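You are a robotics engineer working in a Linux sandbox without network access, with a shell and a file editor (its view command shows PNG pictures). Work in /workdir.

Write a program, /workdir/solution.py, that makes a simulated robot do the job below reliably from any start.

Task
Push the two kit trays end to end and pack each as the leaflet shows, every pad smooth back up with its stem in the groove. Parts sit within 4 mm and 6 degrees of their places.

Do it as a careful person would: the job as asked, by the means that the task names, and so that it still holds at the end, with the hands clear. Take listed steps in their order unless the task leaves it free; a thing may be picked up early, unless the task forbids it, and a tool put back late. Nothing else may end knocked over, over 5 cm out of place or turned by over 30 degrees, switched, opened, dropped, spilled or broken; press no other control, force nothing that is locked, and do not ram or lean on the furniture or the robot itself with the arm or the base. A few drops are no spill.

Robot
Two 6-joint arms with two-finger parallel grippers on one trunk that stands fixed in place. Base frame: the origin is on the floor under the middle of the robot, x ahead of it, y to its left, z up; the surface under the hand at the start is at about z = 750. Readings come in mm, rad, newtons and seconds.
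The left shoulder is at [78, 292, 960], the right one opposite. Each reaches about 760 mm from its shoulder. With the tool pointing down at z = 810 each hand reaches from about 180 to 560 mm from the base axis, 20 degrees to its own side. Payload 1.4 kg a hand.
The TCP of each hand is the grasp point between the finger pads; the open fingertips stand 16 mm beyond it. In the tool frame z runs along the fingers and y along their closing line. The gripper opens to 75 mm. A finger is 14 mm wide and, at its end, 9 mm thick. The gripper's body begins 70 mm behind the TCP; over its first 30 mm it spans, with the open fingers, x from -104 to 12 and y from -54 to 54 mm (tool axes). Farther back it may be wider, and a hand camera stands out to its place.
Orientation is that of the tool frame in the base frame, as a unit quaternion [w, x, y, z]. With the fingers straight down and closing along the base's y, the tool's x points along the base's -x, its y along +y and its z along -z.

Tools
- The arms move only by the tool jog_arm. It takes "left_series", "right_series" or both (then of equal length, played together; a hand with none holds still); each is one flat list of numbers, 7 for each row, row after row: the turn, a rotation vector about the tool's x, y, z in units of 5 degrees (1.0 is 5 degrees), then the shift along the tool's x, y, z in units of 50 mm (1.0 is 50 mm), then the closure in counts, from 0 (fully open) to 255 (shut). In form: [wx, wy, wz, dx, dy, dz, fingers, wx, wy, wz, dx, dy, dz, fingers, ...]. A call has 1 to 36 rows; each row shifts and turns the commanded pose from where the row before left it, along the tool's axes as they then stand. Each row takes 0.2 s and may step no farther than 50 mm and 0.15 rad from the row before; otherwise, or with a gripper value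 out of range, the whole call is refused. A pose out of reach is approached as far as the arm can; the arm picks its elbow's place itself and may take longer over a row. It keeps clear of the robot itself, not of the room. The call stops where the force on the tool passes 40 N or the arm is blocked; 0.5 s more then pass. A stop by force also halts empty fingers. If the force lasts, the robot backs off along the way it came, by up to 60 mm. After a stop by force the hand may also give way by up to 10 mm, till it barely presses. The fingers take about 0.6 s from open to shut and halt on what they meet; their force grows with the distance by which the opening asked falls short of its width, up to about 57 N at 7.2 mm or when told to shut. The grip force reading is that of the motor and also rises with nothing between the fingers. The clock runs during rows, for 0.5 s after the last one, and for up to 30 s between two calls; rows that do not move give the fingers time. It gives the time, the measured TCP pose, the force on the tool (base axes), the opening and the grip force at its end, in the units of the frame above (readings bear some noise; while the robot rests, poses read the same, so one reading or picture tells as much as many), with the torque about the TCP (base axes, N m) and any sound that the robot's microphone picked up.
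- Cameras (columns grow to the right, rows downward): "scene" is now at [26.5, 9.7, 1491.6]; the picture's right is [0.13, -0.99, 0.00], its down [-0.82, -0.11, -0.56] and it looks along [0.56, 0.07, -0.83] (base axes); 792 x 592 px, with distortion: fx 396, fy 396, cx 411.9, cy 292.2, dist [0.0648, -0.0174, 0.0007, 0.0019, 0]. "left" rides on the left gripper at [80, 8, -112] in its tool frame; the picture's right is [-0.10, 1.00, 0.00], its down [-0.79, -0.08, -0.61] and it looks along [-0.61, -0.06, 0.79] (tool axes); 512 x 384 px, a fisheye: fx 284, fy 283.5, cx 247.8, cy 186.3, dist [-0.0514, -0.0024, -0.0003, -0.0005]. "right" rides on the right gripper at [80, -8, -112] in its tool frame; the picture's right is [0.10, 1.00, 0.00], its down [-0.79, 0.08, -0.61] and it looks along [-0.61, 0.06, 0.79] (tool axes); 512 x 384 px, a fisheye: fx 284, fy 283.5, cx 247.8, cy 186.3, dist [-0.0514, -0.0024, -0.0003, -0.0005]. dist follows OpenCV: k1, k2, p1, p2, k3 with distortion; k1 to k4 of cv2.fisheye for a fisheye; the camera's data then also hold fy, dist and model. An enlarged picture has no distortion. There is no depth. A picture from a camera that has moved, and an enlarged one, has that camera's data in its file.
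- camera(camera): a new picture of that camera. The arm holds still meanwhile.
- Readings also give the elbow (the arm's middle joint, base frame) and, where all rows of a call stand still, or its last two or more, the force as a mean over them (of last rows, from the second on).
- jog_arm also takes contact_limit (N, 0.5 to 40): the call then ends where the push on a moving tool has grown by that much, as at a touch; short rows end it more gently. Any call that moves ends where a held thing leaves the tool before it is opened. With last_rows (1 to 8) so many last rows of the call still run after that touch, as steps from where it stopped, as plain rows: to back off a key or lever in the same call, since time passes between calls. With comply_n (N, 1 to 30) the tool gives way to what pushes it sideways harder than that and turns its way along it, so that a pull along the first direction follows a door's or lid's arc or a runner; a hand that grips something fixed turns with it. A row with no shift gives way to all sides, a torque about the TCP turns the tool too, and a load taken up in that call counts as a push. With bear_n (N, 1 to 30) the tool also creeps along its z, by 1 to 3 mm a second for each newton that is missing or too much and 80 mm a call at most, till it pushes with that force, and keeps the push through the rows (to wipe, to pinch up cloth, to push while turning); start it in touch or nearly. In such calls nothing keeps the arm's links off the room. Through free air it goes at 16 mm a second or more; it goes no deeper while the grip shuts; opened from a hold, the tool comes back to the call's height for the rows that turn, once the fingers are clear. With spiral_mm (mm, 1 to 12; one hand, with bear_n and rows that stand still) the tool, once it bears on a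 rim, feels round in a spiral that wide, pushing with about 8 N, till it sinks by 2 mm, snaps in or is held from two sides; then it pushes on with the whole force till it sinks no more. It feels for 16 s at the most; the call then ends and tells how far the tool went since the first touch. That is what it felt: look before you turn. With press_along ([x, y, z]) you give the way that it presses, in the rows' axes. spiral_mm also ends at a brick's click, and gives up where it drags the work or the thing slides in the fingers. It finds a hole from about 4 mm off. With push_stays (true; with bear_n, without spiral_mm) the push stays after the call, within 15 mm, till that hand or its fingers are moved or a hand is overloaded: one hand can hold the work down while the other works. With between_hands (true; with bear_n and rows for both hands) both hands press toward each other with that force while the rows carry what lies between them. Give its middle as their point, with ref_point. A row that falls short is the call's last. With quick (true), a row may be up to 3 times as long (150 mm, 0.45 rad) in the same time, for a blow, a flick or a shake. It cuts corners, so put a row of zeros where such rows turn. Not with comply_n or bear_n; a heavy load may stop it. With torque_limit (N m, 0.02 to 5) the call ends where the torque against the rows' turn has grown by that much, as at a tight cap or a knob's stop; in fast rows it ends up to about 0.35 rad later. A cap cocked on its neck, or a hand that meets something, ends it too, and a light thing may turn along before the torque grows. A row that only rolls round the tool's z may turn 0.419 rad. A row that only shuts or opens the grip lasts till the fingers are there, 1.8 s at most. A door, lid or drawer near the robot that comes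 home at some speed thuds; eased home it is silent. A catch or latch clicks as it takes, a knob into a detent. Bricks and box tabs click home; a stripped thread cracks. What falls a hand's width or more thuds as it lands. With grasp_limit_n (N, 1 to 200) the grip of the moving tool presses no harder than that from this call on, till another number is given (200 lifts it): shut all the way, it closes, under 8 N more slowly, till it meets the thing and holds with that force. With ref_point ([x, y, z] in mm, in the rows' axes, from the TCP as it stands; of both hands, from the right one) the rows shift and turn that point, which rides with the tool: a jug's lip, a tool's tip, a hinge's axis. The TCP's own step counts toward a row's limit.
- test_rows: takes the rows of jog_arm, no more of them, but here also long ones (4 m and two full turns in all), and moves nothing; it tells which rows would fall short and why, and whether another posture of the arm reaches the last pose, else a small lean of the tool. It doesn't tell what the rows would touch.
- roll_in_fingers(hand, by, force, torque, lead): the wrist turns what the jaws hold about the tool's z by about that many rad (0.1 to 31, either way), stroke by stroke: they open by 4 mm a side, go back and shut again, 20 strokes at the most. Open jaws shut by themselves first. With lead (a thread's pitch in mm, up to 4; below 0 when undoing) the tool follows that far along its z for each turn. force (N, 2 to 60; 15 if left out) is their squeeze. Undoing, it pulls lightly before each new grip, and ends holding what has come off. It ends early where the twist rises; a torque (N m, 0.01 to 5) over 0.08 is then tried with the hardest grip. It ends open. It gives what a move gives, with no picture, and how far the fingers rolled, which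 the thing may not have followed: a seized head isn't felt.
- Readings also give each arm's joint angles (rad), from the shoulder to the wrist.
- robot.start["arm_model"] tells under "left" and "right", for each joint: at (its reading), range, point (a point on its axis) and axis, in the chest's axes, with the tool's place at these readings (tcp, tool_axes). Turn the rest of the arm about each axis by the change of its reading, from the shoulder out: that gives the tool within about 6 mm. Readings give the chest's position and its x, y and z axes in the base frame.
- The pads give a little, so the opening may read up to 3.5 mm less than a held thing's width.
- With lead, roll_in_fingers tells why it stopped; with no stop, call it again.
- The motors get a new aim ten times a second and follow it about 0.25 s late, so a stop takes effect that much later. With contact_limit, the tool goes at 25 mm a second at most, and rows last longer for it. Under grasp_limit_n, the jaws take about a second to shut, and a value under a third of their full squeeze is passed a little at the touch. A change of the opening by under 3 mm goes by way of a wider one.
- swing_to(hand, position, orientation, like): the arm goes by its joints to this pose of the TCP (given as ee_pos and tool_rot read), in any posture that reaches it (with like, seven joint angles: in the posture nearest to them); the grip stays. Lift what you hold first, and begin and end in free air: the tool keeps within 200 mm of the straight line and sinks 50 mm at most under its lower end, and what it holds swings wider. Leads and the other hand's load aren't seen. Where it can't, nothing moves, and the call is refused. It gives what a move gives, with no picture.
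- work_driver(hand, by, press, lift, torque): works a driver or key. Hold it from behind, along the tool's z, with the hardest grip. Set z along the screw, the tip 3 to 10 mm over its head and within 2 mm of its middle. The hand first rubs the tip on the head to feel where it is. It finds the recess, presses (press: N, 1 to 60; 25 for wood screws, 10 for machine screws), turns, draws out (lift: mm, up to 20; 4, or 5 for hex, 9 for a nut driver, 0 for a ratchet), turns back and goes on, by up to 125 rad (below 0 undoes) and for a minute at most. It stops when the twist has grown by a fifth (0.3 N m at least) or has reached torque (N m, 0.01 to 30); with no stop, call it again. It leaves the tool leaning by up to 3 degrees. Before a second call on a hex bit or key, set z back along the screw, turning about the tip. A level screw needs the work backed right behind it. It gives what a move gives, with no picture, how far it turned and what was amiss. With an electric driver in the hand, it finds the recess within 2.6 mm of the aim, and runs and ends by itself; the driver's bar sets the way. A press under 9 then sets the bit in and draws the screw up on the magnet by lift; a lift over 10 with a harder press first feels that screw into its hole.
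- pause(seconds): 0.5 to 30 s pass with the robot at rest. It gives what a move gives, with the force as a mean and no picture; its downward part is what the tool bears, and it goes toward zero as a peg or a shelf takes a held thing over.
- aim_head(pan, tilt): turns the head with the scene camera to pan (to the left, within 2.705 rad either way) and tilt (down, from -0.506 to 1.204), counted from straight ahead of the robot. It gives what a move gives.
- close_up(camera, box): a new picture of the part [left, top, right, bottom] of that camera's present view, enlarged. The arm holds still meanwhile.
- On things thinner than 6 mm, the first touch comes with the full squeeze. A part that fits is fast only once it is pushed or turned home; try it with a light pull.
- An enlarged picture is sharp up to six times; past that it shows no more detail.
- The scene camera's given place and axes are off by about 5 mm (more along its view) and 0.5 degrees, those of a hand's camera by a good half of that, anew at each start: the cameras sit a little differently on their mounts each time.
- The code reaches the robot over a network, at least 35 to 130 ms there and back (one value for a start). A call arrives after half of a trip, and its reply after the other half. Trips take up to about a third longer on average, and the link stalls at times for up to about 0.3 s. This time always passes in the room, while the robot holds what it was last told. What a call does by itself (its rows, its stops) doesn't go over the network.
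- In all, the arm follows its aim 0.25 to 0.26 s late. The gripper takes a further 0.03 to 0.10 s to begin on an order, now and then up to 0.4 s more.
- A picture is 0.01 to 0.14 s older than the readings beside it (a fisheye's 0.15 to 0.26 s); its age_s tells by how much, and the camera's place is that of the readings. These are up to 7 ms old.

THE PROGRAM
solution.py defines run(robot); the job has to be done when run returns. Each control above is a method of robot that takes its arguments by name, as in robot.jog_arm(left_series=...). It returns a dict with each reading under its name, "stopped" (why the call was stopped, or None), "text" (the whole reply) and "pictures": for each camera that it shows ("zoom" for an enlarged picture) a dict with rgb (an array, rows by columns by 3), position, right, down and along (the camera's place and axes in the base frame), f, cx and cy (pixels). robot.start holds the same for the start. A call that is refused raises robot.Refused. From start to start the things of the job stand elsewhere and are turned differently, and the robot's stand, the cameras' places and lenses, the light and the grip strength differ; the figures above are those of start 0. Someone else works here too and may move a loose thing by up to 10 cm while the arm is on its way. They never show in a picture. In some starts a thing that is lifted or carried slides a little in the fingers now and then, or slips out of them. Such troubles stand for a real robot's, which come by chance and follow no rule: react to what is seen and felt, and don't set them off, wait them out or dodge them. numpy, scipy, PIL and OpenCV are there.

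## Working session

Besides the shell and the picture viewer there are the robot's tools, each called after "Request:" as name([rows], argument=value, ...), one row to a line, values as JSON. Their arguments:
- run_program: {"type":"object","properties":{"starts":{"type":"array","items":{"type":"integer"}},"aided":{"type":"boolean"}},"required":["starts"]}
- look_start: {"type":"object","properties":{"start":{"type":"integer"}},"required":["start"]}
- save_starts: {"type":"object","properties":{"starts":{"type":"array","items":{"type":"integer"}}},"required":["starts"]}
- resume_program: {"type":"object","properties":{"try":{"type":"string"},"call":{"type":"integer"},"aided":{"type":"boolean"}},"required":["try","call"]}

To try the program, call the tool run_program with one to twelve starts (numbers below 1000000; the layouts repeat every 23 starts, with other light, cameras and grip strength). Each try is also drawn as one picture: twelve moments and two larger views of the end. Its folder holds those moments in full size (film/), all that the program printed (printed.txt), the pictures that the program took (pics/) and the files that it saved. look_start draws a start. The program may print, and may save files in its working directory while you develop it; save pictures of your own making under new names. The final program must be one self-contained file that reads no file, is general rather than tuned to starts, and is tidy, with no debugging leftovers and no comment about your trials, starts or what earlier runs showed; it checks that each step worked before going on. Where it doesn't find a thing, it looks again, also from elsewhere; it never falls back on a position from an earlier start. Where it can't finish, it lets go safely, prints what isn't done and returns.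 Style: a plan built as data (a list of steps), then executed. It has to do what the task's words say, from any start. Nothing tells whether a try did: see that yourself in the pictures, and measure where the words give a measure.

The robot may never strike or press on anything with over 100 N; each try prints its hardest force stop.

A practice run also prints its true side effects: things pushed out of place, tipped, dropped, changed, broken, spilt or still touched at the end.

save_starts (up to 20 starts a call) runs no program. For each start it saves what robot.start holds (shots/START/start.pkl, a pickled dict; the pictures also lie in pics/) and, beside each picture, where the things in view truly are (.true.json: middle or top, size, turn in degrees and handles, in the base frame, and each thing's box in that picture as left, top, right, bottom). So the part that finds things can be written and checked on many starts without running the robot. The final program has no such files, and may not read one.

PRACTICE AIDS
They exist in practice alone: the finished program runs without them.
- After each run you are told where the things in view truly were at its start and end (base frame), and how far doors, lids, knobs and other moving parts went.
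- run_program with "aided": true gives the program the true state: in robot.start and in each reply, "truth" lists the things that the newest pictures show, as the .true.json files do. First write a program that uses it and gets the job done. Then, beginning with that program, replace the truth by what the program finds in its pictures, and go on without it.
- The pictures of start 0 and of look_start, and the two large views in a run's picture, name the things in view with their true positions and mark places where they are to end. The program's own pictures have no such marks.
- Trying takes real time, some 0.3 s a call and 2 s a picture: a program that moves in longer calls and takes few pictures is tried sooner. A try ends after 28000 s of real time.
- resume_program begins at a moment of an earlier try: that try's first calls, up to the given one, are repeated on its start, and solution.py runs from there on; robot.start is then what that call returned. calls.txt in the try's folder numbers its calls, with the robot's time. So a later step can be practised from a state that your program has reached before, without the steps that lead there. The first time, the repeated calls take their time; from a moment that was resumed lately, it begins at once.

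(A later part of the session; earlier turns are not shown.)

```bash
cd /workdir; cat src/40_arm.py; cat src/55_bench.py
```

```text
# ---------------------------------------------------------------- moving

DOWN = about("y", 180)


class Trouble(Exception):
    """A step did not work."""


def between(start, end, share):
    step = difference(end, start) * share
    return moved(start, step[:3], step[3:])


def raised(frame, height):
    return moved(frame, (0, 0, height))


class Friction:
    """How far each joint's command has to lead it: a bias, and a band that turns with its way."""

    USUAL = np.c_[np.zeros(6), np.array([3.7, 11, 7, 3, 7, 5.5]) * 1e-3]

    def __init__(self):
        self.mean = self.USUAL.copy()
        self.cov = np.tile(np.diag([5e-3, 1e-3]) ** 2, (6, 1, 1))

    def lead(self, way):
        return self.mean[:, 0] + way * self.mean[:, 1]

    def way(self, lead):
        return np.clip((lead - self.mean[:, 0]) / self.mean[:, 1], -1, 1)

    def doubt(self, angle):
        self.cov += np.diag([angle, angle / 8]) ** 2

    def fade(self, travel):
        """What was learnt holds only near the posture where it was learnt."""
        self.mean += (self.USUAL - self.mean) * (1 - np.exp(-travel / np.array([500, 4000])))
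        self.doubt(math.sqrt(1 + travel / 15) * 1e-3)

    def learn(self, way, lead):
        rows = np.c_[np.ones(6), way] * (np.abs(way) == 1)[:, None]
        shared = np.einsum("nij,nj->ni", self.cov, rows)
        gain = shared / ((rows * shared).sum(1) + 2e-3 ** 2)[:, None]
        self.mean += gain * np.clip(lead - self.lead(way), -0.015, 0.015)[:, None]
        self.mean = np.clip(self.mean, (-0.035, 0.001), (0.035, 0.02))
        self.cov -= gain[:, :, None] * shared[:, None]


class Arm:
    """One arm. Its goals are true poses; the world's error model turns them into commands."""

    SOFTNESS = 1 / np.array([80, 80, 80, 12, 10, 10])

    def __init__(self, robot, world, side):
        self.robot, self.world, self.side = robot, world, side
        self.chain, self.friction = Chain(robot.start, side), Friction()
        self.load, self.closure, self.parked = NO_LOAD, 0.0, False
        self.fingers = Thing(side + " hand", None)
        self.read(robot.start)
        self.command = self.reading
        self.mount = inverse(self.reading) @ View(robot.start["pictures"][side]).given
        world.add_arm(self)

    def read(self, reply):
        self.reading = quaternion_pose(reply[self.side + "_ee_pos"], reply[self.side + "_tool_rot"])
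        self.angles = np.array(reply[self.side + "_joint angles"])[Chain.JOINTS]
        self.gap, self.force = reply[self.side + "_finger_gap"], np.array(reply[self.side + "_force"])
        self.fingers.shape = hand_shape(round(self.gap))

    @property
    def hand(self):
        return self.world.hand(self)

    def limbs(self):
        """Shapes and poses of the upper arm, the forearm and the hand's camera."""
        _, points, axes = self.chain.links(self.angles)
        along = [(points[i + 1] - points[i]) / np.linalg.norm(points[i + 1] - points[i]) for i in (1, 2)]
        return [(LIMB, frame_of([np.cross(axes[1], z), axes[1], z], point))
                for z, point in zip(along, points[1:])] + [(CAMERA, self.hand)]

    def aim(self, goal):
        """The reading that the hand gives when it truly is at a pose."""
        reading = goal
        for _ in range(3):
            reading = inverse(self.world.warp(self, self.chain.posture(reading)[0])) @ goal
        return reading

    def spare(self, goal):
        """The room (mm) that the arm has left at a pose; below 0 it can't get there."""
        reading = self.aim(goal)
        return min(self.chain.posture(reading)[1], self.chain.from_body(reading))

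    def within_reach(self, goal):
        """The nearest pose that the arm gets to."""
        reading = self.aim(goal)
        return self.chain.within_reach(reading) @ inverse(reading) @ goal

    def bear(self, load):
        """From now on the hand carries this load."""
        self.friction.doubt(0.01 * abs(load.mass - self.load.mass))
        self.load = load

    def droop(self, reading):
        """How far the load bends each joint."""
        return self.SOFTNESS * self.chain.weight(self.chain.posture(reading)[0], self.load, own=False)

    def lead(self):
        """How far each joint's command leads it, beyond what the load takes."""
        step = difference(self.command, self.reading)
        return np.linalg.solve(self.chain.jacobian(self.reading), step) + self.droop(self.reading)

    def send(self, commands, **options):
        """Play commanded poses, one a row."""
        rows = []
        for command in commands + commands[-1:]:
            step, self.command = to_six(inverse(self.command) @ command), command
            rows.append([*step[3:] / (5 * DEG), *step[:3] / 50, self.closure])
        for first in range(0, len(rows), 36):
            series = [float(number) for row in rows[first:first + 36] for number in row]
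            reply = self.robot.jog_arm(**{self.side + "_series": series}, **options)
            self.read(reply)
            short = any("out of reach" in key for key in reply) and first + 36 >= len(rows) and self.trails()
            if reply["stopped"] or short:
                self.command = self.reading
                raise Trouble(f"the {self.side} arm was stopped ({reply['stopped'] or 'out of reach'})")

    def trails(self):
        """Whether the hand is farther from its command than soft joints explain."""
        return np.abs(difference(self.command, self.reading) / sigmas(30, 12)).max() > 1

    def route(self, goals, pace):
        """Readings, a row apart, on straight lines through the goals; the wrist turns as its joints allow."""
        path = [self.reading]
        for end in map(self.aim, goals):
            start = path[-1]
            first, last = self.chain.posture(start)[0], self.chain.posture(end)[0]
            for share in np.arange(1, 8) / 8 if np.abs(last - first).max() > 0.4 else ():
                via = self.chain.forward(first + share * (last - first))
                via[:3, 3] = between(start, end, share)[:3, 3]
                path.append(self.chain.within_reach(via))
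            path.append(end)
        steps = [difference(end, start) for start, end in zip(path, path[1:])]
        marks = np.cumsum([0] + [max(np.linalg.norm(step[:3]), 400 * np.linalg.norm(step[3:]), 1e-6) for step in steps])
        count = math.ceil(1.5 * marks[-1] / pace)
        shares = np.arange(1, count + 1) / count
        places = np.interp(marks[-1] * shares ** 2 * (3 - 2 * shares), marks, np.arange(len(path)))
        return [between(path[int(at)], path[int(at) + 1], at % 1) for at in places if at < len(steps)] + path[-1:]

    def move(self, *goals, pace=36.0, free=True):
        """Go through true poses, at most pace mm a row; free tells that the hand ends touching nothing."""
        if self.spare(goals[-1]) < 0:
            raise Trouble(f"the {self.side} arm can't reach there")
        way, commands, before = self.friction.way(self.lead()), [], self.reading
        step = difference(self.aim(goals[-1]), before)
        travel = np.linalg.norm(step[:3]) + 200 * np.linalg.norm(step[3:])
        self.friction.fade(travel)
        for reading in self.route(goals, pace):
            jacobian = self.chain.jacobian(reading)
            way = np.clip(way + np.linalg.solve(jacobian, difference(reading, before)) / 1.5e-3, -1, 1)
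            lead, before = jacobian @ (self.friction.lead(way) - self.droop(reading)), reading
            commands += self.bridge(commands[-1] if commands else self.command, moved(reading, lead[:3], lead[3:]))
        self.parked = False
        self.world.fade(self, travel)
        self.send(commands)
        if free:
            self.friction.learn(way, self.lead())

    @staticmethod
    def bridge(start, end):
        """The rows that lead from one command to the next."""
        step = difference(end, start)
        count = int(max(np.linalg.norm(step[:3]) / 49, np.linalg.norm(step[3:]) / 0.145)) + 1
        return [between(start, end, share) for share in np.arange(1, count + 1) / count]

    def off(self, goal):
        """How far the hand is from a pose, in mm; height counts less, and a degree as 1.2 mm."""
        return np.linalg.norm(difference(goal, self.hand) / sigmas((1, 1, 1.5), 0.85))

    def work_to(self, goal, within=1.3):
        """Work the soft joints up to a pose; False if something is in the way."""
        friction, misses = copy.deepcopy(self.friction), [self.off(goal)]
        while misses[-1] > within and len(misses) < (10 if min(misses) < 3.9 else 6):
            self.move(goal, pace=15)
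            misses.append(self.off(goal))
            within *= 1.12
        if misses[-1] < 3.9:
            return True
        self.friction = friction
        return False

    def settle(self, goal, within=1.3):
        if not self.work_to(goal, within):
            raise Trouble(f"the {self.side} hand did not get to its place")

    def press(self, goal):
        """Work up to a pose that something may block."""
        friction = copy.deepcopy(self.friction)
        for _ in range(3):
            self.move(goal, pace=6)
            if self.off(goal) < 1.5:
                break
        self.friction = friction

    def open(self, gap, **options):
        """Set the fingers to a gap in mm; 0 shuts them."""
        self.closure = 255 * (1 - gap / 75)
        self.send([self.command], **options)

    def park(self):
        if not self.parked:
            here, outward = self.hand, 1 if self.side == "left" else -1
            self.move(self.within_reach(raised(here, max(0, 960 - here[2, 3]))),
                      flat(200, 560 * outward, 1000, 50 * outward) @ about("y", -15) @ DOWN)
            self.parked = True

# ---------------------------------------------------------------- the bench

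class Bench:
    """The robot and the things before it. Trays count from the right."""

    def __init__(self, robot):
        self.world = World()
        self.right, self.left = self.arms = [Arm(robot, self.world, side) for side in ("right", "left")]
        self.sight = Sight(robot, self.world, self.arms)
        self.things = {name: [Thing(f"{name} {number}", kind.shape, kind) for number in (1, 2)]
                       for name, kind in KINDS.items()}
        self.trays, self.packed, self.row = self.things["tray"], {}, None

    def place(self, thing):
        return self.world.place(thing)

    def held(self, arm):
        """The part that an arm holds, if any."""
        return next((thing for thing in self.world.things if thing.holder is arm and thing.kind), None)

    def use(self, arm):
        """Clear the way for one arm, or for the head's view alone."""
        for other in self.arms:
            if other is not arm:
                other.park()
        return arm

    def nearer_arm(self, point):
        return self.left if point[1] > 0 else self.right

    def clearance(self, points, ignored):
        """The least distance from points to the things that lie about."""
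        least = 50.0
        for thing in self.world.things:
            if thing is not ignored and not thing.holder:
                local = carry(inverse(self.place(thing)), points)
                local = local[np.linalg.norm(local - thing.shape.middle, axis=1) < 180]
                for planes in thing.shape.blockers if len(local) else ():
                    least = min(least, (local @ planes[:, :3].T + planes[:, 3]).max(1).min())
        return least

    def expect(self, arm, thing):
        """A thing has to be where it is believed to be, as the head or this hand sees it."""
        seen, = self.sight.look(arm, thing)
        if not seen:
            raise Trouble(f"{thing.name} is not where it was")

    def track(self, arm, thing):
        """Follow a thing that the hand is moving, with whichever camera sees it."""
        if not self.sight.look(None, thing)[0]:
            self.expect(arm, thing)

    def locate(self, *things):
        """Make sure where things of one kind are: look where they were, else search."""
        for attempt in range(2):
            known = [thing for thing in things if thing.frame is not None]
            seen = dict(zip(known, self.sight.look(None, *known))) if known else {}
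            lost = [thing for thing in things if not seen.get(thing)]
            if not lost:
                return
            if all(arm.parked for arm in self.arms):
                break
            self.use(None)
        lost = self.sight.find(lost)
        lost = lost and self.search_by_hand(lost)
        if lost:
            raise Trouble(f"{lost[0].name} was not found")

    def search_by_hand(self, lost):
        """Go over a kind's region with a hand's camera; returns the things that are still missing."""
        (near, far), ys = lost[0].kind.region
        free = [arm for arm in self.arms if not self.held(arm)]
        for x, y in itertools.product(np.arange(near + 70, far + 50, 120), np.arange(ys[0] + 180, ys[1], 360)):
            arm = self.use(min(free, key=lambda each: each is not self.nearer_arm((x, y))))
            arm.closure = 0
            arm.move(arm.within_reach(pose((x, y, TABLE + 225)) @ DOWN))
            lost = self.sight.find(lost, arm, ((x - 75, x + 75), (y - 180, y + 180)))
            if not lost:
                break
        self.use(None)
        return lost


def survey(bench):
    """Find everything, then learn how each arm truly stands from its own camera."""
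    bench.use(None)
    bench.sight.turn_head(0.0)
    for things in bench.things.values():
        bench.locate(*things)
    bench.trays.sort(key=lambda tray: bench.place(tray)[1, 3])
    for arm, tray, outward in zip(bench.arms, bench.trays, (-1, 1)):
        bench.use(arm)
        x, y = bench.place(tray)[:2, 3]
        for roll, tilt in ((0, 10), (50, 10), (0, 40)):
            over = flat(x, y, TABLE + 103, roll * outward) @ about("y", -tilt) @ DOWN @ pose((0, 0, -150))
            arm.move(arm.within_reach(over))
            bench.sight.look(arm, arm.fingers, *sorted(bench.trays, key=lambda other: other is not tray))
```

```bash
cd /workdir; cat src/50_sight.py; cat src/60_trays.py
```

```text
# ---------------------------------------------------------------- finding things

Kind = collections.namedtuple("Kind", "name shape height spread region headings")
ANY_WAY = np.arange(-90, 90, 5)
KINDS = {kind.name: kind for kind in (
    Kind("tray", TRAY, TABLE, sigmas((20, 20, 0.3), (0.1, 0.1, 4)), ((260, 560), (-400, 320)), ANY_WAY),
    Kind("post", POST, 800.5, sigmas((20, 20, 1), (0.5, 3, 3)), ((480, 660), (-320, 280)), np.arange(-9, 10, 3)),
    Kind("pad", PAD, 784, sigmas((20, 20, 0.5), (0.4, 0.4, 4)), ((280, 640), (180, 560)), np.arange(-45, 46, 5)),
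    Kind("link", LINK, 756, sigmas((20, 20, 0.4), (0.5, 1, 4)), ((240, 660), (-620, -260)), ANY_WAY),
    Kind("cable", CABLE, 756, sigmas((20, 20, 0.5), (2, 1, 4)), ((240, 660), (-620, -260)), np.arange(0, 360, 5)),
    Kind("pouch", POUCH, 756, sigmas((20, 20, 0.5), (3, 1, 4)), ((440, 680), (-620, -260)), np.arange(-108, -71, 3)))}


class Sight:
    """Takes pictures and keeps the world's beliefs up to date."""

    def __init__(self, robot, world, arms):
        self.robot, self.world = robot, world
        self.lenses = {arm: View(robot.start["pictures"][arm.side], arm) for arm in arms}
        self.lenses[None] = View(robot.start["pictures"]["scene"])

    def turn_head(self, pan):
        self.robot.aim_head(pan=pan, tilt=1.0)
        self.lenses[None] = View(self.robot.camera(camera="scene")["pictures"]["scene"])

    def picture(self, arm, points):
        """A picture of these points from an arm's camera, or from the head's; None if they are out of view."""
        lens, camera = self.lenses[arm], arm.side if arm else "scene"
        seen = carry(inverse(self.world.eye(lens)), points)
        pixels = lens.pixels(seen[seen[:, 2] > 10])
        if not len(pixels):
            return None
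        pad = max(12.0, (lens.size[0] / 6 - np.ptp(pixels, axis=0).max()) / 2)
        low, high = np.maximum(pixels.min(0) - pad, 0), np.minimum(pixels.max(0) + pad, lens.size - 1)
        if (high - low).min() < 20:
            return None
        if (high - low).max() > (0.4 if arm else 0.8) * lens.size[0]:
            view = View(self.robot.camera(camera=camera)["pictures"][camera], arm)
        else:
            box = [int(edge) for edge in (*low, *high)]
            view = View(self.robot.close_up(camera=camera, box=box)["pictures"]["zoom"], arm)
        if arm:
            arm.reading = view.given @ inverse(arm.mount)
        return view

    def look(self, arm, *things):
        """Look at things; tells for each whether it is where it was believed to be, or None if hidden."""
        view = self.picture(arm, np.vstack([carry(self.world.place(thing), thing.shape.points) for thing in things]))
        return [view and self.world.observe(view, thing) for thing in things]

    def candidates(self, kind, arm, region, headings, count):
        """Poses, best first, at which something of a kind is seen."""
        world, reach = self.world, np.abs(kind.shape.points[:, :2]).max()
        view = self.picture(arm, block(*(np.add(span, (-reach, reach)) * 0.5 + np.array(span) * 0.5 for span in region),
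                                       (TABLE, kind.height + kind.shape.points[:, 2].max())))
        if view is None:
            return []
        eye, found = world.eye(view), []
        others = world.around(view, None)
        for frame, score in search(view, eye, kind.shape, pose((0, 0, kind.height)), region, headings, 2 * count + 5):
            fit = register(view, kind.shape, inverse(eye) @ frame, np.diag(sigmas(3, (1, 1, 3)) ** 2), others)
            if fit.share > kind.shape.share - 0.1 and fit.length > 2 * kind.shape.length - 30:
                found.append((score + fit.share, frame))
        return [frame for _, frame in sorted(found, key=lambda each: -each[0])]

    def admit(self, thing, frame, arm=None):
        """Check a candidate in a close picture, either way round, and take it on if it holds."""
        world, shape = self.world, thing.shape
        for other in world.things:
            if other.shape is shape and other is not thing and np.linalg.norm((world.place(other) - frame)[:3, 3]) < 20:
                return False
        view = self.picture(arm, carry(frame, shape.points * 1.15))
        if view is None:
            return False
        eye, others, fits = world.eye(view), world.around(view, thing), []
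        for turn in (0, 180):
            start = inverse(eye) @ frame @ about("z", turn)
            fit = register(view, shape, start, np.diag(sigmas((4, 4, 2), (1, 1, 3)) ** 2), others)
            fits.append((fit.share + facing(view, shape, fit.pose), turn, fit))
        _, turn, fit = max(fits, key=lambda each: each[0])
        if fit.share < shape.share or fit.length < shape.length:
            return False
        world.put(thing, frame @ about("z", turn), thing.kind.spread)
        world.learn(view, thing, fit)
        return True

    def find(self, things, arm=None, region=None, headings=None):
        """Search for things of one kind; returns those that were not found."""
        kind, missing = things[0].kind, list(things)
        for thing in things:
            self.world.drop(thing)
        headings = kind.headings if headings is None else headings
        for frame in self.candidates(kind, arm, region or kind.region, headings, len(things)):
            if missing and self.admit(missing[0], frame, arm):
                missing.pop(0)
        return missing


def facing(view, shape, relative):
    """How much better a shape's telltale points show its tone than they would were it turned round."""
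    if shape.telltale is None:
        return 0
    here, opposite = (sample(view.tone(shape.tone), view.pixels(carry(relative @ about("z", turn), shape.telltale))[None]).mean()
                      for turn in (0, 180))
    return 3 * (here - opposite) / (abs(here) + abs(opposite) + 10)

# ---------------------------------------------------------------- pushing the trays

PITCH = 236.2
GYRATION = 90.0
SLACK = 20.0
Spot = collections.namedtuple("Spot", "point way")
SIDES = [Spot(np.array([-73.5 * sign, y, 106]), np.array([sign, 0, 0])) for sign in (1, -1) for y in (-85, 0, 85)]
ENDS = [Spot(np.array([0, -117.5 * sign, 106]), np.array([0, sign, 0])) for sign in (1, -1)]
INNER_SIDES = [Spot(np.array([x, y, 106]), np.array([np.sign(x), 0, 0]))
               for x, y in ((-63, 49), (-32, 5), (-63, -86), (64, 89), (11.5, 12), (64, -92))]
INNER_ENDS = [Spot(np.array([0, 105 * sign, 106]), np.array([0, sign, 0])) for sign in (1, -1)]
WEDGE = pose((-3.2, 0, 0)) @ about("y", -25) @ DOWN
WEDGE_HALF = 9.0


def shortfall(spot, now, goal):
    """How far a spot of a tray still has to go along its way."""
    return (carry(goal, spot.point) - carry(now, spot.point)) @ now[:3, :3] @ spot.way


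def leverage(spot):
    return np.cross(spot.point, spot.way)[2] / GYRATION


def behind(spot, now, distance):
    """The pose of the shut fingers at some distance before a spot of a tray."""
    point = carry(now, spot.point - spot.way * (WEDGE_HALF + distance))
    return flat(*point, wrapped(4 * heading(now)) / 4) @ WEDGE


def pusher(bench, tray, spot):
    """The arm that gets to a spot of a tray, if any; the nearer one is preferred."""
    now = bench.place(tray)
    start = behind(spot, now, 9)
    if bench.clearance(carry(start, np.vstack([hand_points(0), block((-7, 7), (-8, 8), (8, 16))])), tray) < 3:
        return None
    able = [arm for arm in bench.arms if min(arm.spare(start), arm.spare(raised(start, 32))) > 4]
    return min(able, key=lambda arm: arm is not bench.nearer_arm(now[:3, 3]), default=None)


def push(bench, tray, goal, spot):
    """Push one spot of a tray with the shut fingers, until it has come far enough."""
    arm = bench.use(pusher(bench, tray, spot))
    arm.closure = 255
    arm.move(arm.within_reach(raised(behind(spot, bench.place(tray), 9), 55)))
    bench.expect(arm, tray)
    start, way = behind(spot, bench.place(tray), 9), bench.place(tray)[:3, :3] @ spot.way
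    arm.settle(raised(start, 28), 2)
    arm.settle(start, 2)
    for stroke in range(8):
        now = bench.place(tray)
        needed = min(shortfall(spot, now, goal), 70)
        if needed < 0.6:
            break
        free = difference(behind(spot, now, 0), arm.hand)[:3] @ way
        gone = difference(arm.hand, start)[:3] @ way
        arm.move(arm.within_reach(moved(start, way * (gone + needed + max(free - 2, 0)))), pace=15)
        slid = max(difference(arm.hand, start)[:3] @ way - gone - free, 0) / (1 + leverage(spot) ** 2)
        bench.world.shift(tray, moved(now, way * slid, (0, 0, slid * leverage(spot) / GYRATION)),
                          sigmas((2 + slid / 10, 2 + slid / 10, 0), (0, 0, 1 + slid / 15)))
        bench.track(arm, tray)
    back = moved(arm.hand, -5 * way)
    arm.move(back, raised(back, 25), arm.within_reach(raised(back, 55)), pace=20)


def slide(bench, tray, goal, within):
    """Push a tray to a pose, each time at the spot that helps most; goal gives that pose."""
    for _ in range(14):
        bench.locate(*bench.trays)
        now, aim = bench.place(tray), goal()
        if max(shortfall(spot, now, aim) for spot in SIDES + ENDS) < within:
            return
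        usual, spare = (SIDES + ENDS, []) if tray in bench.packed.values() else (SIDES + INNER_ENDS, INNER_SIDES)
        uses = [(weight * shortfall(spot, now, aim) / math.hypot(1, leverage(spot)), spot)
                for spots, weight in ((usual, 1), (spare, 0.7)) for spot in spots]
        uses.sort(key=lambda use: -use[0])
        spot = next((spot for use, spot in uses if use > 0.5 and pusher(bench, tray, spot)), None)
        if spot is None:
            break
        push(bench, tray, aim, spot)
    raise Trouble(f"{tray.name} does not come to its place")


def spin(bench, tray):
    """Turn a tray on the spot as far as the wrist goes, with the open fingers loose in its trough."""
    def in_trough(turn, flip):
        return start @ about("z", turn) @ flat(-10, -21.7, 100, flip) @ WEDGE

    def within_reach(flip):
        turns = np.linspace(0, -heading(start) - math.copysign(SLACK, heading(start)), 20)
        return list(itertools.takewhile(
            lambda turn: min(arm.spare(raised(in_trough(turn, flip), height)) for height in (0, 32)) > 20, turns))

    start = bench.place(tray)
    arm = bench.use(bench.nearer_arm(start[:3, 3]))
    flip = max((0, 180), key=lambda each: len(within_reach(each)))
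    if len(within_reach(flip)) < 2:
        raise Trouble(f"{tray.name} can't be turned where it stands")
    whole = within_reach(flip)[-1]
    arm.closure = 255 * (1 - 62 / 75)
    arm.move(arm.within_reach(raised(in_trough(0, flip), 65)))
    bench.expect(arm, tray)
    start = bench.place(tray)
    arm.settle(raised(in_trough(0, flip), 32), 2)
    arm.move(in_trough(0, flip), pace=15, free=False)
    turns = np.linspace(0, whole, math.ceil(abs(whole) / 35) + 1)
    for last, turn in zip(turns, turns[1:]):
        arm.move(in_trough((last + turn) / 2, flip), in_trough(turn, flip), pace=30)
        bench.world.shift(tray, start @ about("z", turn - math.copysign(SLACK, whole)), sigmas((6, 6, 0), (0, 0, 4)))
        bench.track(arm, tray)
    loose = in_trough(wrapped(heading(bench.place(tray)) - heading(start)), flip)
    arm.move(loose, raised(loose, 30), arm.within_reach(raised(loose, 65)), pace=20)


def lay_out_row(bench):
    """Where the trays are to meet: in reach of both arms, and clear of the parts."""
    def span(*kinds):
        return np.concatenate([carry(bench.place(thing), thing.shape.points)[:, 1]
                               for kind in kinds for thing in bench.things[kind]])

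    posts = max(bench.place(post)[0, 3] for post in bench.things["post"])
    x, y = bench.place(bench.trays[1])[:2, 3]
    middle = np.clip(np.clip(y - PITCH / 2, -10, 30), span("link", "cable").max() + PITCH + 20,
                     span("pad").min() - PITCH - 20)
    return np.clip(x, posts - 190, posts - 174), middle, posts - 190


def turn_trays(bench):
    """Bring the grooves of both trays to the robot's side."""
    bench.locate(*bench.trays)
    bench.row = bench.row or lay_out_row(bench)
    for tray, other, outward in zip(bench.trays, bench.trays[::-1], (-1, 1)):
        for _ in range(4):
            now = bench.place(tray)
            if abs(heading(now)) < 25:
                break
            y = outward * max(outward * now[1, 3], outward * bench.place(other)[1, 3] + 268)
            slide(bench, tray, lambda: flat(bench.row[2], y, TABLE, heading(now)), 5)
            spin(bench, tray)
        else:
            raise Trouble(f"{tray.name} does not turn round")


def beside(bench, tray, gap=0.0):
    """Where a tray belongs, end to end with the other one."""
    index = bench.trays.index(tray)
    other = bench.place(bench.trays[1 - index])
    return flat(*other[:3, 3], heading(other)) @ pose((0, (PITCH + gap) * (2 * index - 1), 0))


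def join_trays(bench):
    """Push one tray to its place in the row, then the other up to it."""
    bench.locate(*bench.trays)
    x, middle, _ = bench.row
    goals = [flat(x, middle + side * PITCH / 2, TABLE, 0) for side in (-1, 1)]
    first = 0 if bench.place(bench.trays[0])[1, 3] > goals[0][1, 3] else 1
    second = bench.trays[1 - first]
    slide(bench, bench.trays[first], lambda: goals[first], 6)
    if np.abs(difference(beside(bench, second), bench.place(second))[:2]).max() > 15:
        slide(bench, second, lambda: beside(bench, second, 10), 5)
    slide(bench, second, lambda: beside(bench, second), 1.4)


def keep_joined(bench):
    """Push the trays together again if they have come apart."""
    tray = bench.trays[0]
    if max(shortfall(spot, bench.place(tray), beside(bench, tray)) for spot in SIDES + ENDS) > 3:
        bench.use(None)
        join_trays(bench)
```

```bash
cd /workdir; sed -n 150,379p src/30_vision.py; cat dev/debug.py
```

```text
        match = -(sample(view.slope(shape.tone, blur), where) * normals).sum(2)
        score = (match * np.abs(match)).mean(1) - 0.004 * (tried ** 2).sum(1)
        best = tried[np.argsort(-score)[:25]]
        jitter = random.standard_normal((25, 40, 6)) * np.minimum(0.5 * blur / (gains + 1e-9), 0.5)
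        jitter[:, 0] = 0
        tried = (best[:, None] + jitter @ directions).reshape(-1, 6)
    return root @ best[0]


Fit = collections.namedtuple("Fit", "pose information pull share length")


def register(view, shape, relative, spread, others):
    """Fit a shape's outline to a picture.

    Returns the pose seen from the camera, the information that the edges hold on it, their
    pull away from it, the share of the outline that was found and the outline's length in mm.
    """
    spread = spread + np.diag(sigmas(0.4, 0.15) ** 2)
    offset = scatter(view, shape, relative, spread, others)
    prior, tone = np.linalg.inv(spread), view.tone(shape.tone)
    scale = view.focal[0] / np.linalg.norm(carry(relative, shape.middle))
    noise = math.hypot(0.3, shape.rough * scale)
    for reach in np.maximum((5, 4, 3, 3, 2.5), 3 * noise).round(0):
        points, pixels, normals, jacobian = edges(view, shape, relative @ from_six(offset), others)
        if len(points) < 12:
            return Fit(relative, None, None, 0, 0)
        gap, contrast = nearest_edge(tone, pixels, normals, reach)
        rows, step = np.einsum("ni,nij->nj", normals, jacobian), np.zeros(6)
        for _ in range(4):
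            miss = gap - rows @ step
            weight = np.clip(contrast / 0.06, 0, 1) ** 2 / (1 + (miss / max(noise, reach / 5)) ** 2) ** 2
            weight *= shape.step / 12 / noise ** 2
            information, pull = rows.T @ (rows * weight[:, None]), rows.T @ (weight * gap)
            step = np.linalg.solve(information + prior, pull - prior @ offset)
        offset = to_six(from_six(offset) @ from_six(step))
    found = (np.abs(gap - rows @ step) < max(2.2 * noise, 1.1)) & (contrast > 0.03)
    return Fit(relative @ from_six(offset), information, pull - information @ step, found.mean(),
               len(found) * shape.step)


def search(view, eye, shape, resting, region, headings, count):
    """The best few poses, with scores, of a shape that lies anywhere in a region (xs, ys).

    The picture is redrawn as if the camera looked straight down, so that a shift of the
    thing is a shift of its outline.
    """
    level, cell = carry(resting, shape.middle)[2], 0.7 * shape.step
    rim = np.linalg.norm(shape.points - shape.middle, axis=1).max() * 1.3 + 8
    xs, ys = (np.arange(high + rim, low - rim, -cell) for low, high in region)
    ground = np.stack(np.broadcast_arrays(xs[:, None], ys, level), -1)
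    pixels = view.pixels(carry(inverse(eye), ground))
    flat_view = View({"rgb": sample(view.rgb, pixels), "f": (eye[2, 3] - level) / cell,
                      "cx": (ys[0] - eye[1, 3]) / cell, "cy": (xs[0] - eye[0, 3]) / cell, "position": eye[:3, 3],
                      "right": (0, -1, 0), "down": (-1, 0, 0), "along": (0, 0, -1)})
    slope = flat_view.slope(shape.tone, 1.0) * view.shows(pixels)[..., None].astype(np.float32)
    border, middle = int(rim / cell), np.array([len(ys) // 2, len(xs) // 2])
    rows, columns = len(xs) - 2 * border, len(ys) - 2 * border
    scores = np.zeros((len(headings), rows, columns), np.float32)
    for score, turn in zip(scores, headings):
        frame = flat(xs[middle[1]], ys[middle[0]], 0, turn) @ resting
        _, where, normals, _ = edges(flat_view, shape, inverse(flat_view.given) @ frame, [], border=-1e4)
        keep = np.linspace(0, len(where) - 1, 70).astype(int)
        for (u, v), normal in zip(np.clip(where[keep] - middle + border, 0, 2 * border).round().astype(int),
                                  normals[keep].astype(np.float32)):
            patch = slope[v:v + rows, u:u + columns]
            match = np.maximum(patch[..., 0] * -normal[0] - patch[..., 1] * normal[1], 0)
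            score += match * match / 70
    found, best, apart = [], scores.max(0), 0.35 * np.ptp(shape.points, axis=0)[:2] + 5
    places = ground[border:border + rows, border:border + columns]
    for _ in range(count):
        row, column = np.unravel_index(best.argmax(), best.shape)
        turn = headings[scores[:, row, column].argmax()]
        frame = flat(*places[row, column, :2], 0, turn)
        found.append((frame @ resting, best[row, column]))
        best[(np.abs(carry(inverse(frame), places)[..., :2]) < apart).all(-1)] = 0
    return found


# ---------------------------------------------------------------- what the robot believes

class Thing:
    """Something with a shape; its pose counts from the base, or from the hand that holds it."""

    def __init__(self, name, shape, kind=None):
        self.name, self.shape, self.kind = name, shape, kind
        self.frame, self.holder = None, None


class World:
    """One Kalman filter over the errors of the cameras and arms and the poses of all things."""

    JOINT_ERROR = np.array([0.6, 1.0, 1.5, 3.0, 3.0, 3.0]) * DEG
    JOINT_SAG = np.array([0.01, 0.1, 0.1, 0.6, 0.6, 0.3]) * DEG
    PLAY = sigmas(0.9, 0.25)

    def __init__(self):
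        self.mean, self.cov, self.blocks = np.zeros(0), np.zeros((0, 0)), {}
        self.things, self.arms = [], []
        self.forget("scene", sigmas((3.5, 3.5, 6), 0.5))

    def add_arm(self, arm):
        self.arms.append(arm)
        for part, spread in (("joints", self.JOINT_ERROR), ("sag", self.JOINT_SAG), ("stand", sigmas(1.5, 0.1)),
                             ("play", self.PLAY), ("mount", sigmas(2.0, 0.25))):
            self.forget((arm, part), spread)
        self.put(arm.fingers, self.hand(arm), sigmas(0.1, 0.05), arm)

    def forget(self, key, spread):
        """Start six numbers of the state afresh."""
        if key not in self.blocks:
            self.blocks[key] = np.arange(6) + len(self.mean)
            self.mean, self.cov = np.pad(self.mean, (0, 6)), np.pad(self.cov, (0, 6))
        block = self.blocks[key]
        self.mean[block], self.cov[block], self.cov[:, block] = 0, 0, 0
        self.cov[block, block] = spread ** 2

    def loosen(self, key, spread, pivot=None):
        """Allow for an unknown move, along and about the axes of a pivot."""
        root = np.diag(spread)
        if pivot is not None:
            turn = pivot[:3, :3]
            root = np.block([[turn, np.cross(pivot[:3, 3], turn.T).T], [np.zeros((3, 3)), turn]]) @ root
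        self.cov[np.ix_(self.blocks[key], self.blocks[key])] += root @ root.T

    def fade(self, arm, travel):
        """An arm's play changes as it moves."""
        block, kept = self.blocks[arm, "play"], math.exp(-travel / 200)
        self.mean[block] *= kept
        self.cov[block] *= kept
        self.cov[:, block] *= kept
        self.loosen((arm, "play"), self.PLAY * math.sqrt(1 - kept ** 2))

    def put(self, thing, frame, spread, holder=None):
        """Take a thing to be at a pose in the base frame; a held thing's spread counts at the TCP."""
        if thing not in self.things:
            self.things.append(thing)
        thing.frame, thing.holder = inverse(self.hand(holder)) @ frame if holder else frame, holder
        self.forget(thing, 0 * spread)
        self.loosen(thing, spread, inverse(thing.frame) if holder else None)

    def shift(self, thing, frame, spread):
        """Take a loose thing to have moved to about this pose."""
        thing.frame = frame @ inverse(from_six(self.value(thing)))
        self.loosen(thing, spread)

    def drop(self, thing):
        if thing in self.things:
            self.things.remove(thing)
        thing.frame, thing.holder = None, None

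    def value(self, key):
        return self.mean[self.blocks[key]]

    def warp(self, arm, angles):
        """What turns a hand's reading into its true pose, at these joint readings."""
        bent = angles + self.value((arm, "joints")) + self.value((arm, "sag")) * arm.chain.weight(angles, arm.load)
        stand, play = self.value((arm, "stand")), self.value((arm, "play"))
        tool = arm.chain.forward(bent)
        tool = moved(tool, stand[:3] + np.cross(stand[3:], tool[:3, 3] - arm.chain.points[0]), stand[3:])
        return moved(tool, play[:3], play[3:]) @ inverse(arm.chain.forward(angles))

    def hand(self, arm):
        return self.warp(arm, arm.angles) @ arm.reading

    def eye(self, view):
        if view.arm:
            return self.hand(view.arm) @ view.arm.mount @ from_six(self.value((view.arm, "mount")))
        return view.given @ from_six(self.value("scene"))

    def place(self, thing):
        own = thing.frame @ from_six(self.value(thing))
        return self.hand(thing.holder) @ own if thing.holder else own

    def relative(self, view, thing):
        if view.arm and thing.holder is view.arm:
            mount = view.arm.mount @ from_six(self.value((view.arm, "mount")))
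            return inverse(mount) @ thing.frame @ from_six(self.value(thing))
        return inverse(self.eye(view)) @ self.place(thing)

    def sensitivity(self, view, thing, about_pose):
        """A thing's pose in a view, counted from about_pose, and its Jacobian by the state."""
        keys = [thing, (view.arm, "mount") if view.arm else "scene"]
        for arm in {view.arm} ^ {thing.holder}:
            keys += [(arm, part) for part in ("joints", "sag", "stand", "play")] if arm else []
        back = inverse(about_pose)
        here = to_six(back @ self.relative(view, thing))
        jacobian = np.zeros((6, len(self.mean)))
        for index in np.concatenate([self.blocks[key] for key in keys]):
            self.mean[index] += 1e-3
            jacobian[:, index] = (to_six(back @ self.relative(view, thing)) - here) / 1e-3
            self.mean[index] -= 1e-3
        return here, jacobian

    def match(self, view, thing, slack=0.0):
        """Fit a thing in a picture, near where it is believed to be."""
        expected = self.relative(view, thing)
        jacobian = self.sensitivity(view, thing, expected)[1]
        spread = jacobian @ self.cov @ jacobian.T + np.diag(sigmas(slack, slack / 2) ** 2)
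        return register(view, thing.shape, expected, spread, self.around(view, thing))

    def around(self, view, thing):
        """All that may hide a thing in a view, as shapes with their poses."""
        others = [(other.shape, self.relative(view, other)) for other in self.things if other is not thing]
        back = inverse(self.eye(view))
        return others + [(shape, back @ frame) for arm in self.arms if arm is not view.arm for shape, frame in arm.limbs()]

    def observe(self, view, thing):
        """Find a thing in a picture and learn from it: True, False if it isn't there, None if it is hidden."""
        fit = self.match(view, thing)
        if fit.length < thing.shape.length * (0.6 if fit.share > 0.9 else 1):
            return None
        if fit.share < thing.shape.share + 0.15:
            fit = max(fit, self.match(view, thing, 2.0), key=lambda each: each.share)
        if fit.share < thing.shape.share:
            return False
        self.learn(view, thing, fit)
        return True

    def learn(self, view, thing, fit):
        soften = np.linalg.inv(np.eye(6) + fit.information @ np.diag(sigmas(0.15, 0.08) ** 2))
        information, pull, before = soften @ fit.information, soften @ fit.pull, self.mean.copy()
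        for _ in range(3):
            here, jacobian = self.sensitivity(view, thing, fit.pose)
            shared = self.cov @ jacobian.T
            gain = shared @ np.linalg.inv(np.eye(6) + information @ jacobian @ shared)
            self.mean = before + gain @ (pull - information @ (here + jacobian @ (before - self.mean)))
        self.cov -= gain @ information @ shared.T
        self.cov = (self.cov + self.cov.T) / 2

# ---- development only
import pickle, time, json
np.set_printoptions(precision=1, suppress=True, linewidth=200)
import builtins
_log=open('log.txt','w',buffering=1); _moves=open('moves.txt','w',buffering=1)
def print(*a,**k): builtins.print(*a,file=_log)
def say(*a): print(*a); builtins.print(*a)
_count=[0]; _shown=[]; _T0=time.time()
def six(f): return np.round(to_six(f)/sigmas(1,1),1).tolist()
def _draw(view,items,fits):
    im=np.ascontiguousarray((255*(view.rgb/255.)**.6).astype('u1'))
    for shape,rel,others,color in fits:
        for p in edges(view,shape,rel,others)[1]: cv2.circle(im,tuple((p*16).astype(int)),12,color,-1,cv2.LINE_AA,4)
    return im
_obs=World.observe; _match=World.match; _learn=World.learn; _pic=Sight.picture
_last={}
def _picture(self,arm,points):
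    v=_pic(self,arm,points)
    if v is not None: _count[0]+=1; v.n=_count[0]; v.fits=[]
    return v
def _m(self,view,thing,slack=0.0):
    f=_match(self,view,thing,slack); _last.setdefault('fits',[]).append(f); return f
def _save(view): cv2.imwrite(f'v{view.n:03d}.jpg',_draw(view,None,view.fits)[:,:,::-1],[cv2.IMWRITE_JPEG_QUALITY,88])
def _o(self,view,thing):
    _last['fits']=[]; before=self.relative(view,thing); others=self.around(view,thing)
    r=_obs(self,view,thing); f=max(_last['fits'],key=lambda f:f.share)
    print(f"  v{view.n} {view.arm.side[0] if view.arm else 's'} {thing.name}: {r} {'/'.join(f'{g.share:.2f}' for g in _last['fits'])} L{f.length:.0f} d={six(inverse(before)@(self.relative(view,thing) if r else f.pose))}")
    view.fits.append((thing.shape,self.relative(view,thing) if r else f.pose,others,(0,255,0) if r else (255,0,0))); _save(view)
    return r
World.observe=_o; World.match=_m; Sight.picture=_picture
_admit=Sight.admit
def _a(self,thing,frame,arm=None):
    r=_admit(self,thing,frame,arm); print(f'  v{_count[0]} admit {thing.name} {r}',six(self.world.place(thing) if r else frame)); return r
Sight.admit=_a
_find=Sight.find
_NAME={'tray':'kit tray','post':'kit post','link':'kit link arm','pad':'kit charging pad','pouch':'kit screw pouch','cable':'kit cable bundle'}
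def _true(kind,t):
    f=flat(*t['centre'],t['yaw']+(90 if kind in('tray','link','pad') else 0))@pose(-np.array(_MID.get(kind,(0,0,51)),float)); f[2,3]=KINDS[kind].height; return f
def _f(self,things,*a,**k):
    lost=_find(self,things,*a,**k); kind=things[0].kind
    if lost: say('VISION missed',len(lost),kind.name,'hand' if a else 'head')
    if _rb[0].truth:
        _rb[0].camera(camera='scene'); T=[_true(kind.name,t) for t in _rb[0].truth if t['name']==_NAME[kind.name]]
        for th in things:
            if th in lost or not T: continue
            f=self.world.place(th); g=min(T,key=lambda g:np.linalg.norm((g-f)[:3,3])); d=np.linalg.norm((g-f)[:3,3]); h=wrapped(heading(g)-heading(f))
            if d>35 or abs(h)>8: say(f'VISION wrong {th.name} {d:.0f} {h:.0f}')
    if FIX and not _B[0].row and a:
        _rb[0].camera(camera='scene'); T=[_true(kind.name,t) for t in _rb[0].truth if t['name']==_NAME[kind.name]]
        for th in things:
            if th in lost: continue
            f=self.world.place(th); g=min(T,key=lambda g:np.linalg.norm((g-f)[:3,3])); d=np.linalg.norm((g-f)[:3,3]); h=wrapped(heading(g)-heading(f))
            if d>22 or abs(h)>8: say(f'VISION wrong {th.name} {d:.0f} {h:.0f}'); self.world.drop(th); lost.append(th)
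        for th in lost[:]:
            for g in T:
                if all(o.shape is not th.shape or np.linalg.norm((self.world.place(o)-g)[:3,3])>22 for o in self.world.things):
                    self.world.put(th,g,sigmas((5,5,.5),(.5,.5,1))); r=self.look(None,th); say('VISION fixed',th.name,r); lost.remove(th); break
    return lost
Sight.find=_f
def calib(world):
    for k in world.blocks:
        if isinstance(k,tuple) and k[1] in('joints','mount','stand'): print('   ',k[0].side,k[1],world.value(k)/(DEG if k[1] in('joints','sag') else sigmas(1,1)))
    print('    scene',world.value('scene')/sigmas(1,1))
# ---- harness: call count, truth, saved states
class _Robot:
    def __init__(s,r): s.r=r; s.n=0; s.start=r.start; s.Refused=r.Refused; s.truth=[]; s.t=0
    def __getattr__(s,k):
        f=getattr(s.r,k)
        def g(**kw):
            o=f(**kw); s.n+=1; s.t=o.get('time_s',s.t)
            if o.get('truth'): s.truth=o['truth']; _watch(s,k)
            if o.get('stopped'): print('  STOPPED',o['stopped'])
            for l in o.get('text','').splitlines():
                if any(w in l.lower() for w in('sound','heard','thud','click')): print('  SOUND',l[:200])
            if k=='jog_arm':
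                side='left' if 'left_series' in kw else 'right'
                _moves.write(f"{s.n} t{s.t:.1f} {side[0]} rows {len(kw[side+'_series'])//7} q {np.round(o[side+'_joint angles'],2).tolist()} p {o[side+'_ee_pos']} gap {o[side+'_finger_gap']} F {o[side+'_force']} \n")
                for kk,v in o.items():
                    if kk not in _KNOWN and not kk.startswith(('left_','right_')) and 'joints allow' not in kk: print('  REPLY',s.n,kk,str(v)[:200])
            if k=='jog_arm': s.last=o
            return o
        return g
_seen={}; _KNOWN={'stopped','text','pictures','truth','time_s','chest position','chest axes','head pan, tilt'}
def _watch(r,k):
    if k not in('camera','close_up'): return
    with open('truth.jsonl','a') as f: f.write(json.dumps([r.n,r.t,[(t['name'],t['centre'],t['yaw'],t['tilt'],t['foot_top_z']) for t in r.truth],[(a.gap,six(a.hand)) for a in _B[0].arms] if _B[0] else None])+'\n')
    for t in r.truth:
        old=_seen.setdefault(t['name'],[]); c=np.array(t['centre']); full=len(old)>=(2 if t['name'].startswith('kit') else 1)
        d=[np.linalg.norm(c-o) for o in old]
        if d and min(d)<6: old[int(np.argmin(d))]=c; continue
        if not full: old.append(c); continue
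        same=[np.array(u['centre']) for u in r.truth if u['name']==t['name'] and u is not t]
        d=[x+(1e4 if any(np.linalg.norm(o-u)<6 for u in same) else 0) for x,o in zip(d,old)]; i=int(np.argmin(d))
        held=_B[0] and any(x.holder and x.kind and x.kind.name in t['name'] and np.linalg.norm(_B[0].place(x)[:3,3]-c)<60 for x in _B[0].world.things)
        if not held and not(t['name']=='kit tray' and _pushing[0]): print(f"  MOVED call {r.n} {t['name']} {old[i]} -> {c} yaw {t['yaw']} tilt {t['tilt']} z {t['foot_top_z']}")
        old[i]=c
_pushing=[0]
_G=globals(); _rb=[None]
def _names(): return {id(v):k for k,v in _G.items() if isinstance(v,(type,Shape))}
def _dump(bench,name):
    names=_names()
    class P(pickle.Pickler):
        def persistent_id(s,o):
            if o is _rb[0]: return '@robot'
            return names.get(id(o)) if isinstance(o,(type,Shape)) and getattr(o,'__module__','')==Shape.__module__ else None
    for v in bench.sight.lenses.values(): v.rgb=v.rgb[:2,:2]; v.tones={}; v.slopes={}
    P(open(name,'wb')).dump(bench)
def _load(path):
    class U(pickle.Unpickler):
        def persistent_load(s,k): return _rb[0] if k=='@robot' else _G[k]
    b=U(open(path,'rb')).load()
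    for a in b.arms:
        if not isinstance(a.load,tuple): a.load=NO_LOAD
        a.fingers.shape=hand_shape(round(a.gap))
        c=a.chain; c.twists=np.zeros((6,4,4)); c.twists[:,:3,:3]=np.cross(np.eye(3),c.axes[:,None]); c.twists[:,:3,3]=np.cross(c.points,c.axes)
    for k,ts in b.things.items():
        for t in ts: t.kind=KINDS[k]
    return b
_perform=perform; _run=run; RESUME=None; STOP=99; RETRY=False; GOON=False; FIX=False; VERB=False; ZOOM=True
def perform(bench,step):
    i=PLAN.index(step) if step in PLAN else -1; r=_rb[0]
    _B[0]=bench
    if i==STOP: _dump(bench,f'state_{i}_{r.n}.pkl')
    if i>=STOP: return True
    _dump(bench,f'state_{i}_{r.n}.pkl'); print(f'== {i} {step.what} call {r.n} t {r.t:.0f} real {time.time()-_T0:.0f}')
    ok=_perform(bench,step) if RETRY else _once(bench,step)
    if not ok: say('FAILED',step.what)
    if not ok and GOON and i>2:
        ps=[p for p in bench.things[step.arguments[0]] if p not in bench.packed]
        for p in sorted(ps,key=lambda p:(not p.holder,p.frame is not None))[:1]:
            if p.holder: p.holder.bear(NO_LOAD); p.holder.open(75)
            bench.world.drop(p); bench.packed[p]=None
        return True
    return ok
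def run(robot):
    import traceback
    try: _run2(robot)
    except Exception as e: print(traceback.format_exc()); say('CRASH',repr(e)[:100])
def _run2(robot):
    r=_rb[0]=_Robot(robot)
    if RESUME:
        _,i,n=RESUME.split('/')[-1][:-4].split('_'); r.n=int(n); b=_B[0]=_load('/workdir/runs/'+RESUME)
        for s in PLAN[int(i):]:
            if not perform(b,s): print('not done',s.what); break
        try: b.use(None)
        except Trouble as e: print(e)
    else: _run(r)
    _report(r)
    say(f'== end call {r.n} t {r.t:.0f} real {time.time()-_T0:.0f}')
_B=[None]
_MID={'post':(7.5,0,1),'link':(0,0,8),'pad':(-11,0,4),'pouch':(0,0,15),'cable':(-.5,.8,7)}
def _tframe(k): return flat(*k['centre'][:2],750,k['yaw']+90)
def _cmp(bench,part,tray,tag='belief'):
    T=_rb[0].truth; c=carry(bench.place(part),_MID[part.kind.name]); tp=bench.place(tray)
    near=lambda name,p:min([t for t in T if name in t['name']],key=lambda t:np.linalg.norm(np.subtract(t['centre'],p)),default=None)
    t,k=near(part.kind.name+(' ' if part.kind.name in('link','cable') else ''),c),near('kit tray',tp[:3,3]+(0,0,50))
    if t and k: print(f'    {tag} {part.kind.name} true',carry(inverse(_tframe(k)),t['centre']),'belief err',carry(inverse(tp),c)-carry(inverse(_tframe(k)),t['centre']),'yaw',wrapped(t['yaw']-k['yaw']-90),'tilt',t['tilt'],'z',np.subtract(t['foot_top_z'],750))
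def _report(r):
    if r.start.get('truth') is None and not r.truth: return
    r.camera(camera='scene'); T=r.truth; trays=[t for t in T if t['name']=='kit tray']; b=_B[0]
    for t in T:
        if t['name'].startswith('kit') and t not in trays and trays:
            k=min(trays,key=lambda k:np.hypot(*np.subtract(k['centre'],t['centre'])[:2])); p=carry(inverse(_tframe(k)),t['centre'])
            if abs(p[0])<75 and abs(p[1])<120: print(' TRUE',t['name'][4:],'tray',k['centre'][1],p,'yaw',wrapped(t['yaw']-k['yaw']-90),'tilt',t['tilt'],'z',np.subtract(t['foot_top_z'],750))
    if ZOOM and b:
        for n,t in zip('RL',b.trays):
            if t.frame is not None: cv2.imwrite(f'end_{n}.jpg',_pic(b.sight,None,carry(b.place(t),TRAY.points)).rgb[:,:,::-1])
_lu=line_up
def line_up(bench,part,tray):
    try: _lu(bench,part,tray)
    finally: _cmp(bench,part,tray)
_push=push
def push(bench,tray,goal,spot):
    print(f' push {tray.name} at {spot.point[:2]} way {spot.way[:2]} need {shortfall(spot,bench.place(tray),goal):.1f} from {six(bench.place(tray))}')
    _push(bench,tray,goal,spot); print(f'  -> left {shortfall(spot,bench.place(tray),goal):.1f} at {six(bench.place(tray))}')
_settle=Arm.work_to; _press=Arm.press
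def _p(self,goal):
    n=_rb[0].n; _press(self,goal); print(f'  press {self.side[0]} x{_rb[0].n-n} {np.round(difference(self.hand,goal)/sigmas(1,1),1).tolist()} F {self.force}')
Arm.press=_p
def _s(self,goal,*a,**k):
    n=_rb[0].n
    try: return _settle(self,goal,*a,**k)
    finally: print(f'  settle {self.side[0]} x{_rb[0].n-n} {np.round(difference(self.hand,goal)/sigmas(1,1),1).tolist()}'+(f' bias {self.friction.mean[:,0]*1e3} F {self.force}' if VERB else ''))
Arm.work_to=_s
_track=Bench.track
def _t(self,arm,thing):
    _pushing[0]=1
    try: _track(self,arm,thing)
    finally: _pushing[0]=0
    pass; print('    hand in thing',six(inverse(self.place(thing))@arm.hand@inverse(WEDGE)),'F',arm.force)
Bench.track=_t
def _once(bench,step):
    try: step.action(bench,*step.arguments); return True
    except Trouble as e:
        print('TROUBLE',e); return False
_pick=pick_up; _put=put_down; _open=Arm.open; _pack=pack
def pick_up(bench,part,grip):
    print(f' pick {part.name} {grip.arm.side} room {grip.room:.0f} at {six(bench.place(part))} grip {six(grip.pick@inverse(DOWN))}')
    _pick(bench,part,grip); a=grip.arm; print('  lifted gap',a.gap,'F',a.force,'lead',a.lead()*1e3,'bias',a.friction.mean[:,0]*1e3,'band',a.friction.mean[:,1]*1e3)
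def put_down(bench,part,tray,seat,*a):
    _cur[:]=bench,part,tray,seat
    try: _put(bench,part,tray,seat,*a)
    finally: _cur[:]=[]
_cur=[]
def _op(self,gap,**k):
    if _cur: b,p,t,s=_cur; print('  release at',six(inverse(b.place(t)@s)@b.place(p)),'F',self.force,'lead',self.lead()*1e3,'bias',self.friction.mean[:,0]*1e3)
    if _cur and _rb[0].truth: _rb[0].camera(camera='scene'); _cmp(b,p,t,'before')
    h=self.hand; _open(self,gap,**k)
    if _cur and _rb[0].truth: _rb[0].camera(camera='scene'); _cmp(b,p,t,'after')
    pass; print(f'  open {gap:.0f}: gap {self.gap} force {_rb[0].last[self.side+"_grasp_force"]} hand moved',np.round(difference(self.hand,h)/sigmas(1,1),1).tolist())
Arm.open=_op
def pack(bench,kind,index):
    _pack(bench,kind,index)
    for p,t in bench.packed.items():
        if p.kind.name==kind and t is bench.trays[index]: print(' PACKED',p.name,'off',six(inverse(bench.place(t)@PACKING[kind].seat)@bench.place(p)),'tray',six(bench.place(t))); _cmp(bench,p,t,'packed')
PLAN[:]=[s._replace(action=pack) if s.action is _pack else s for s in PLAN]
```

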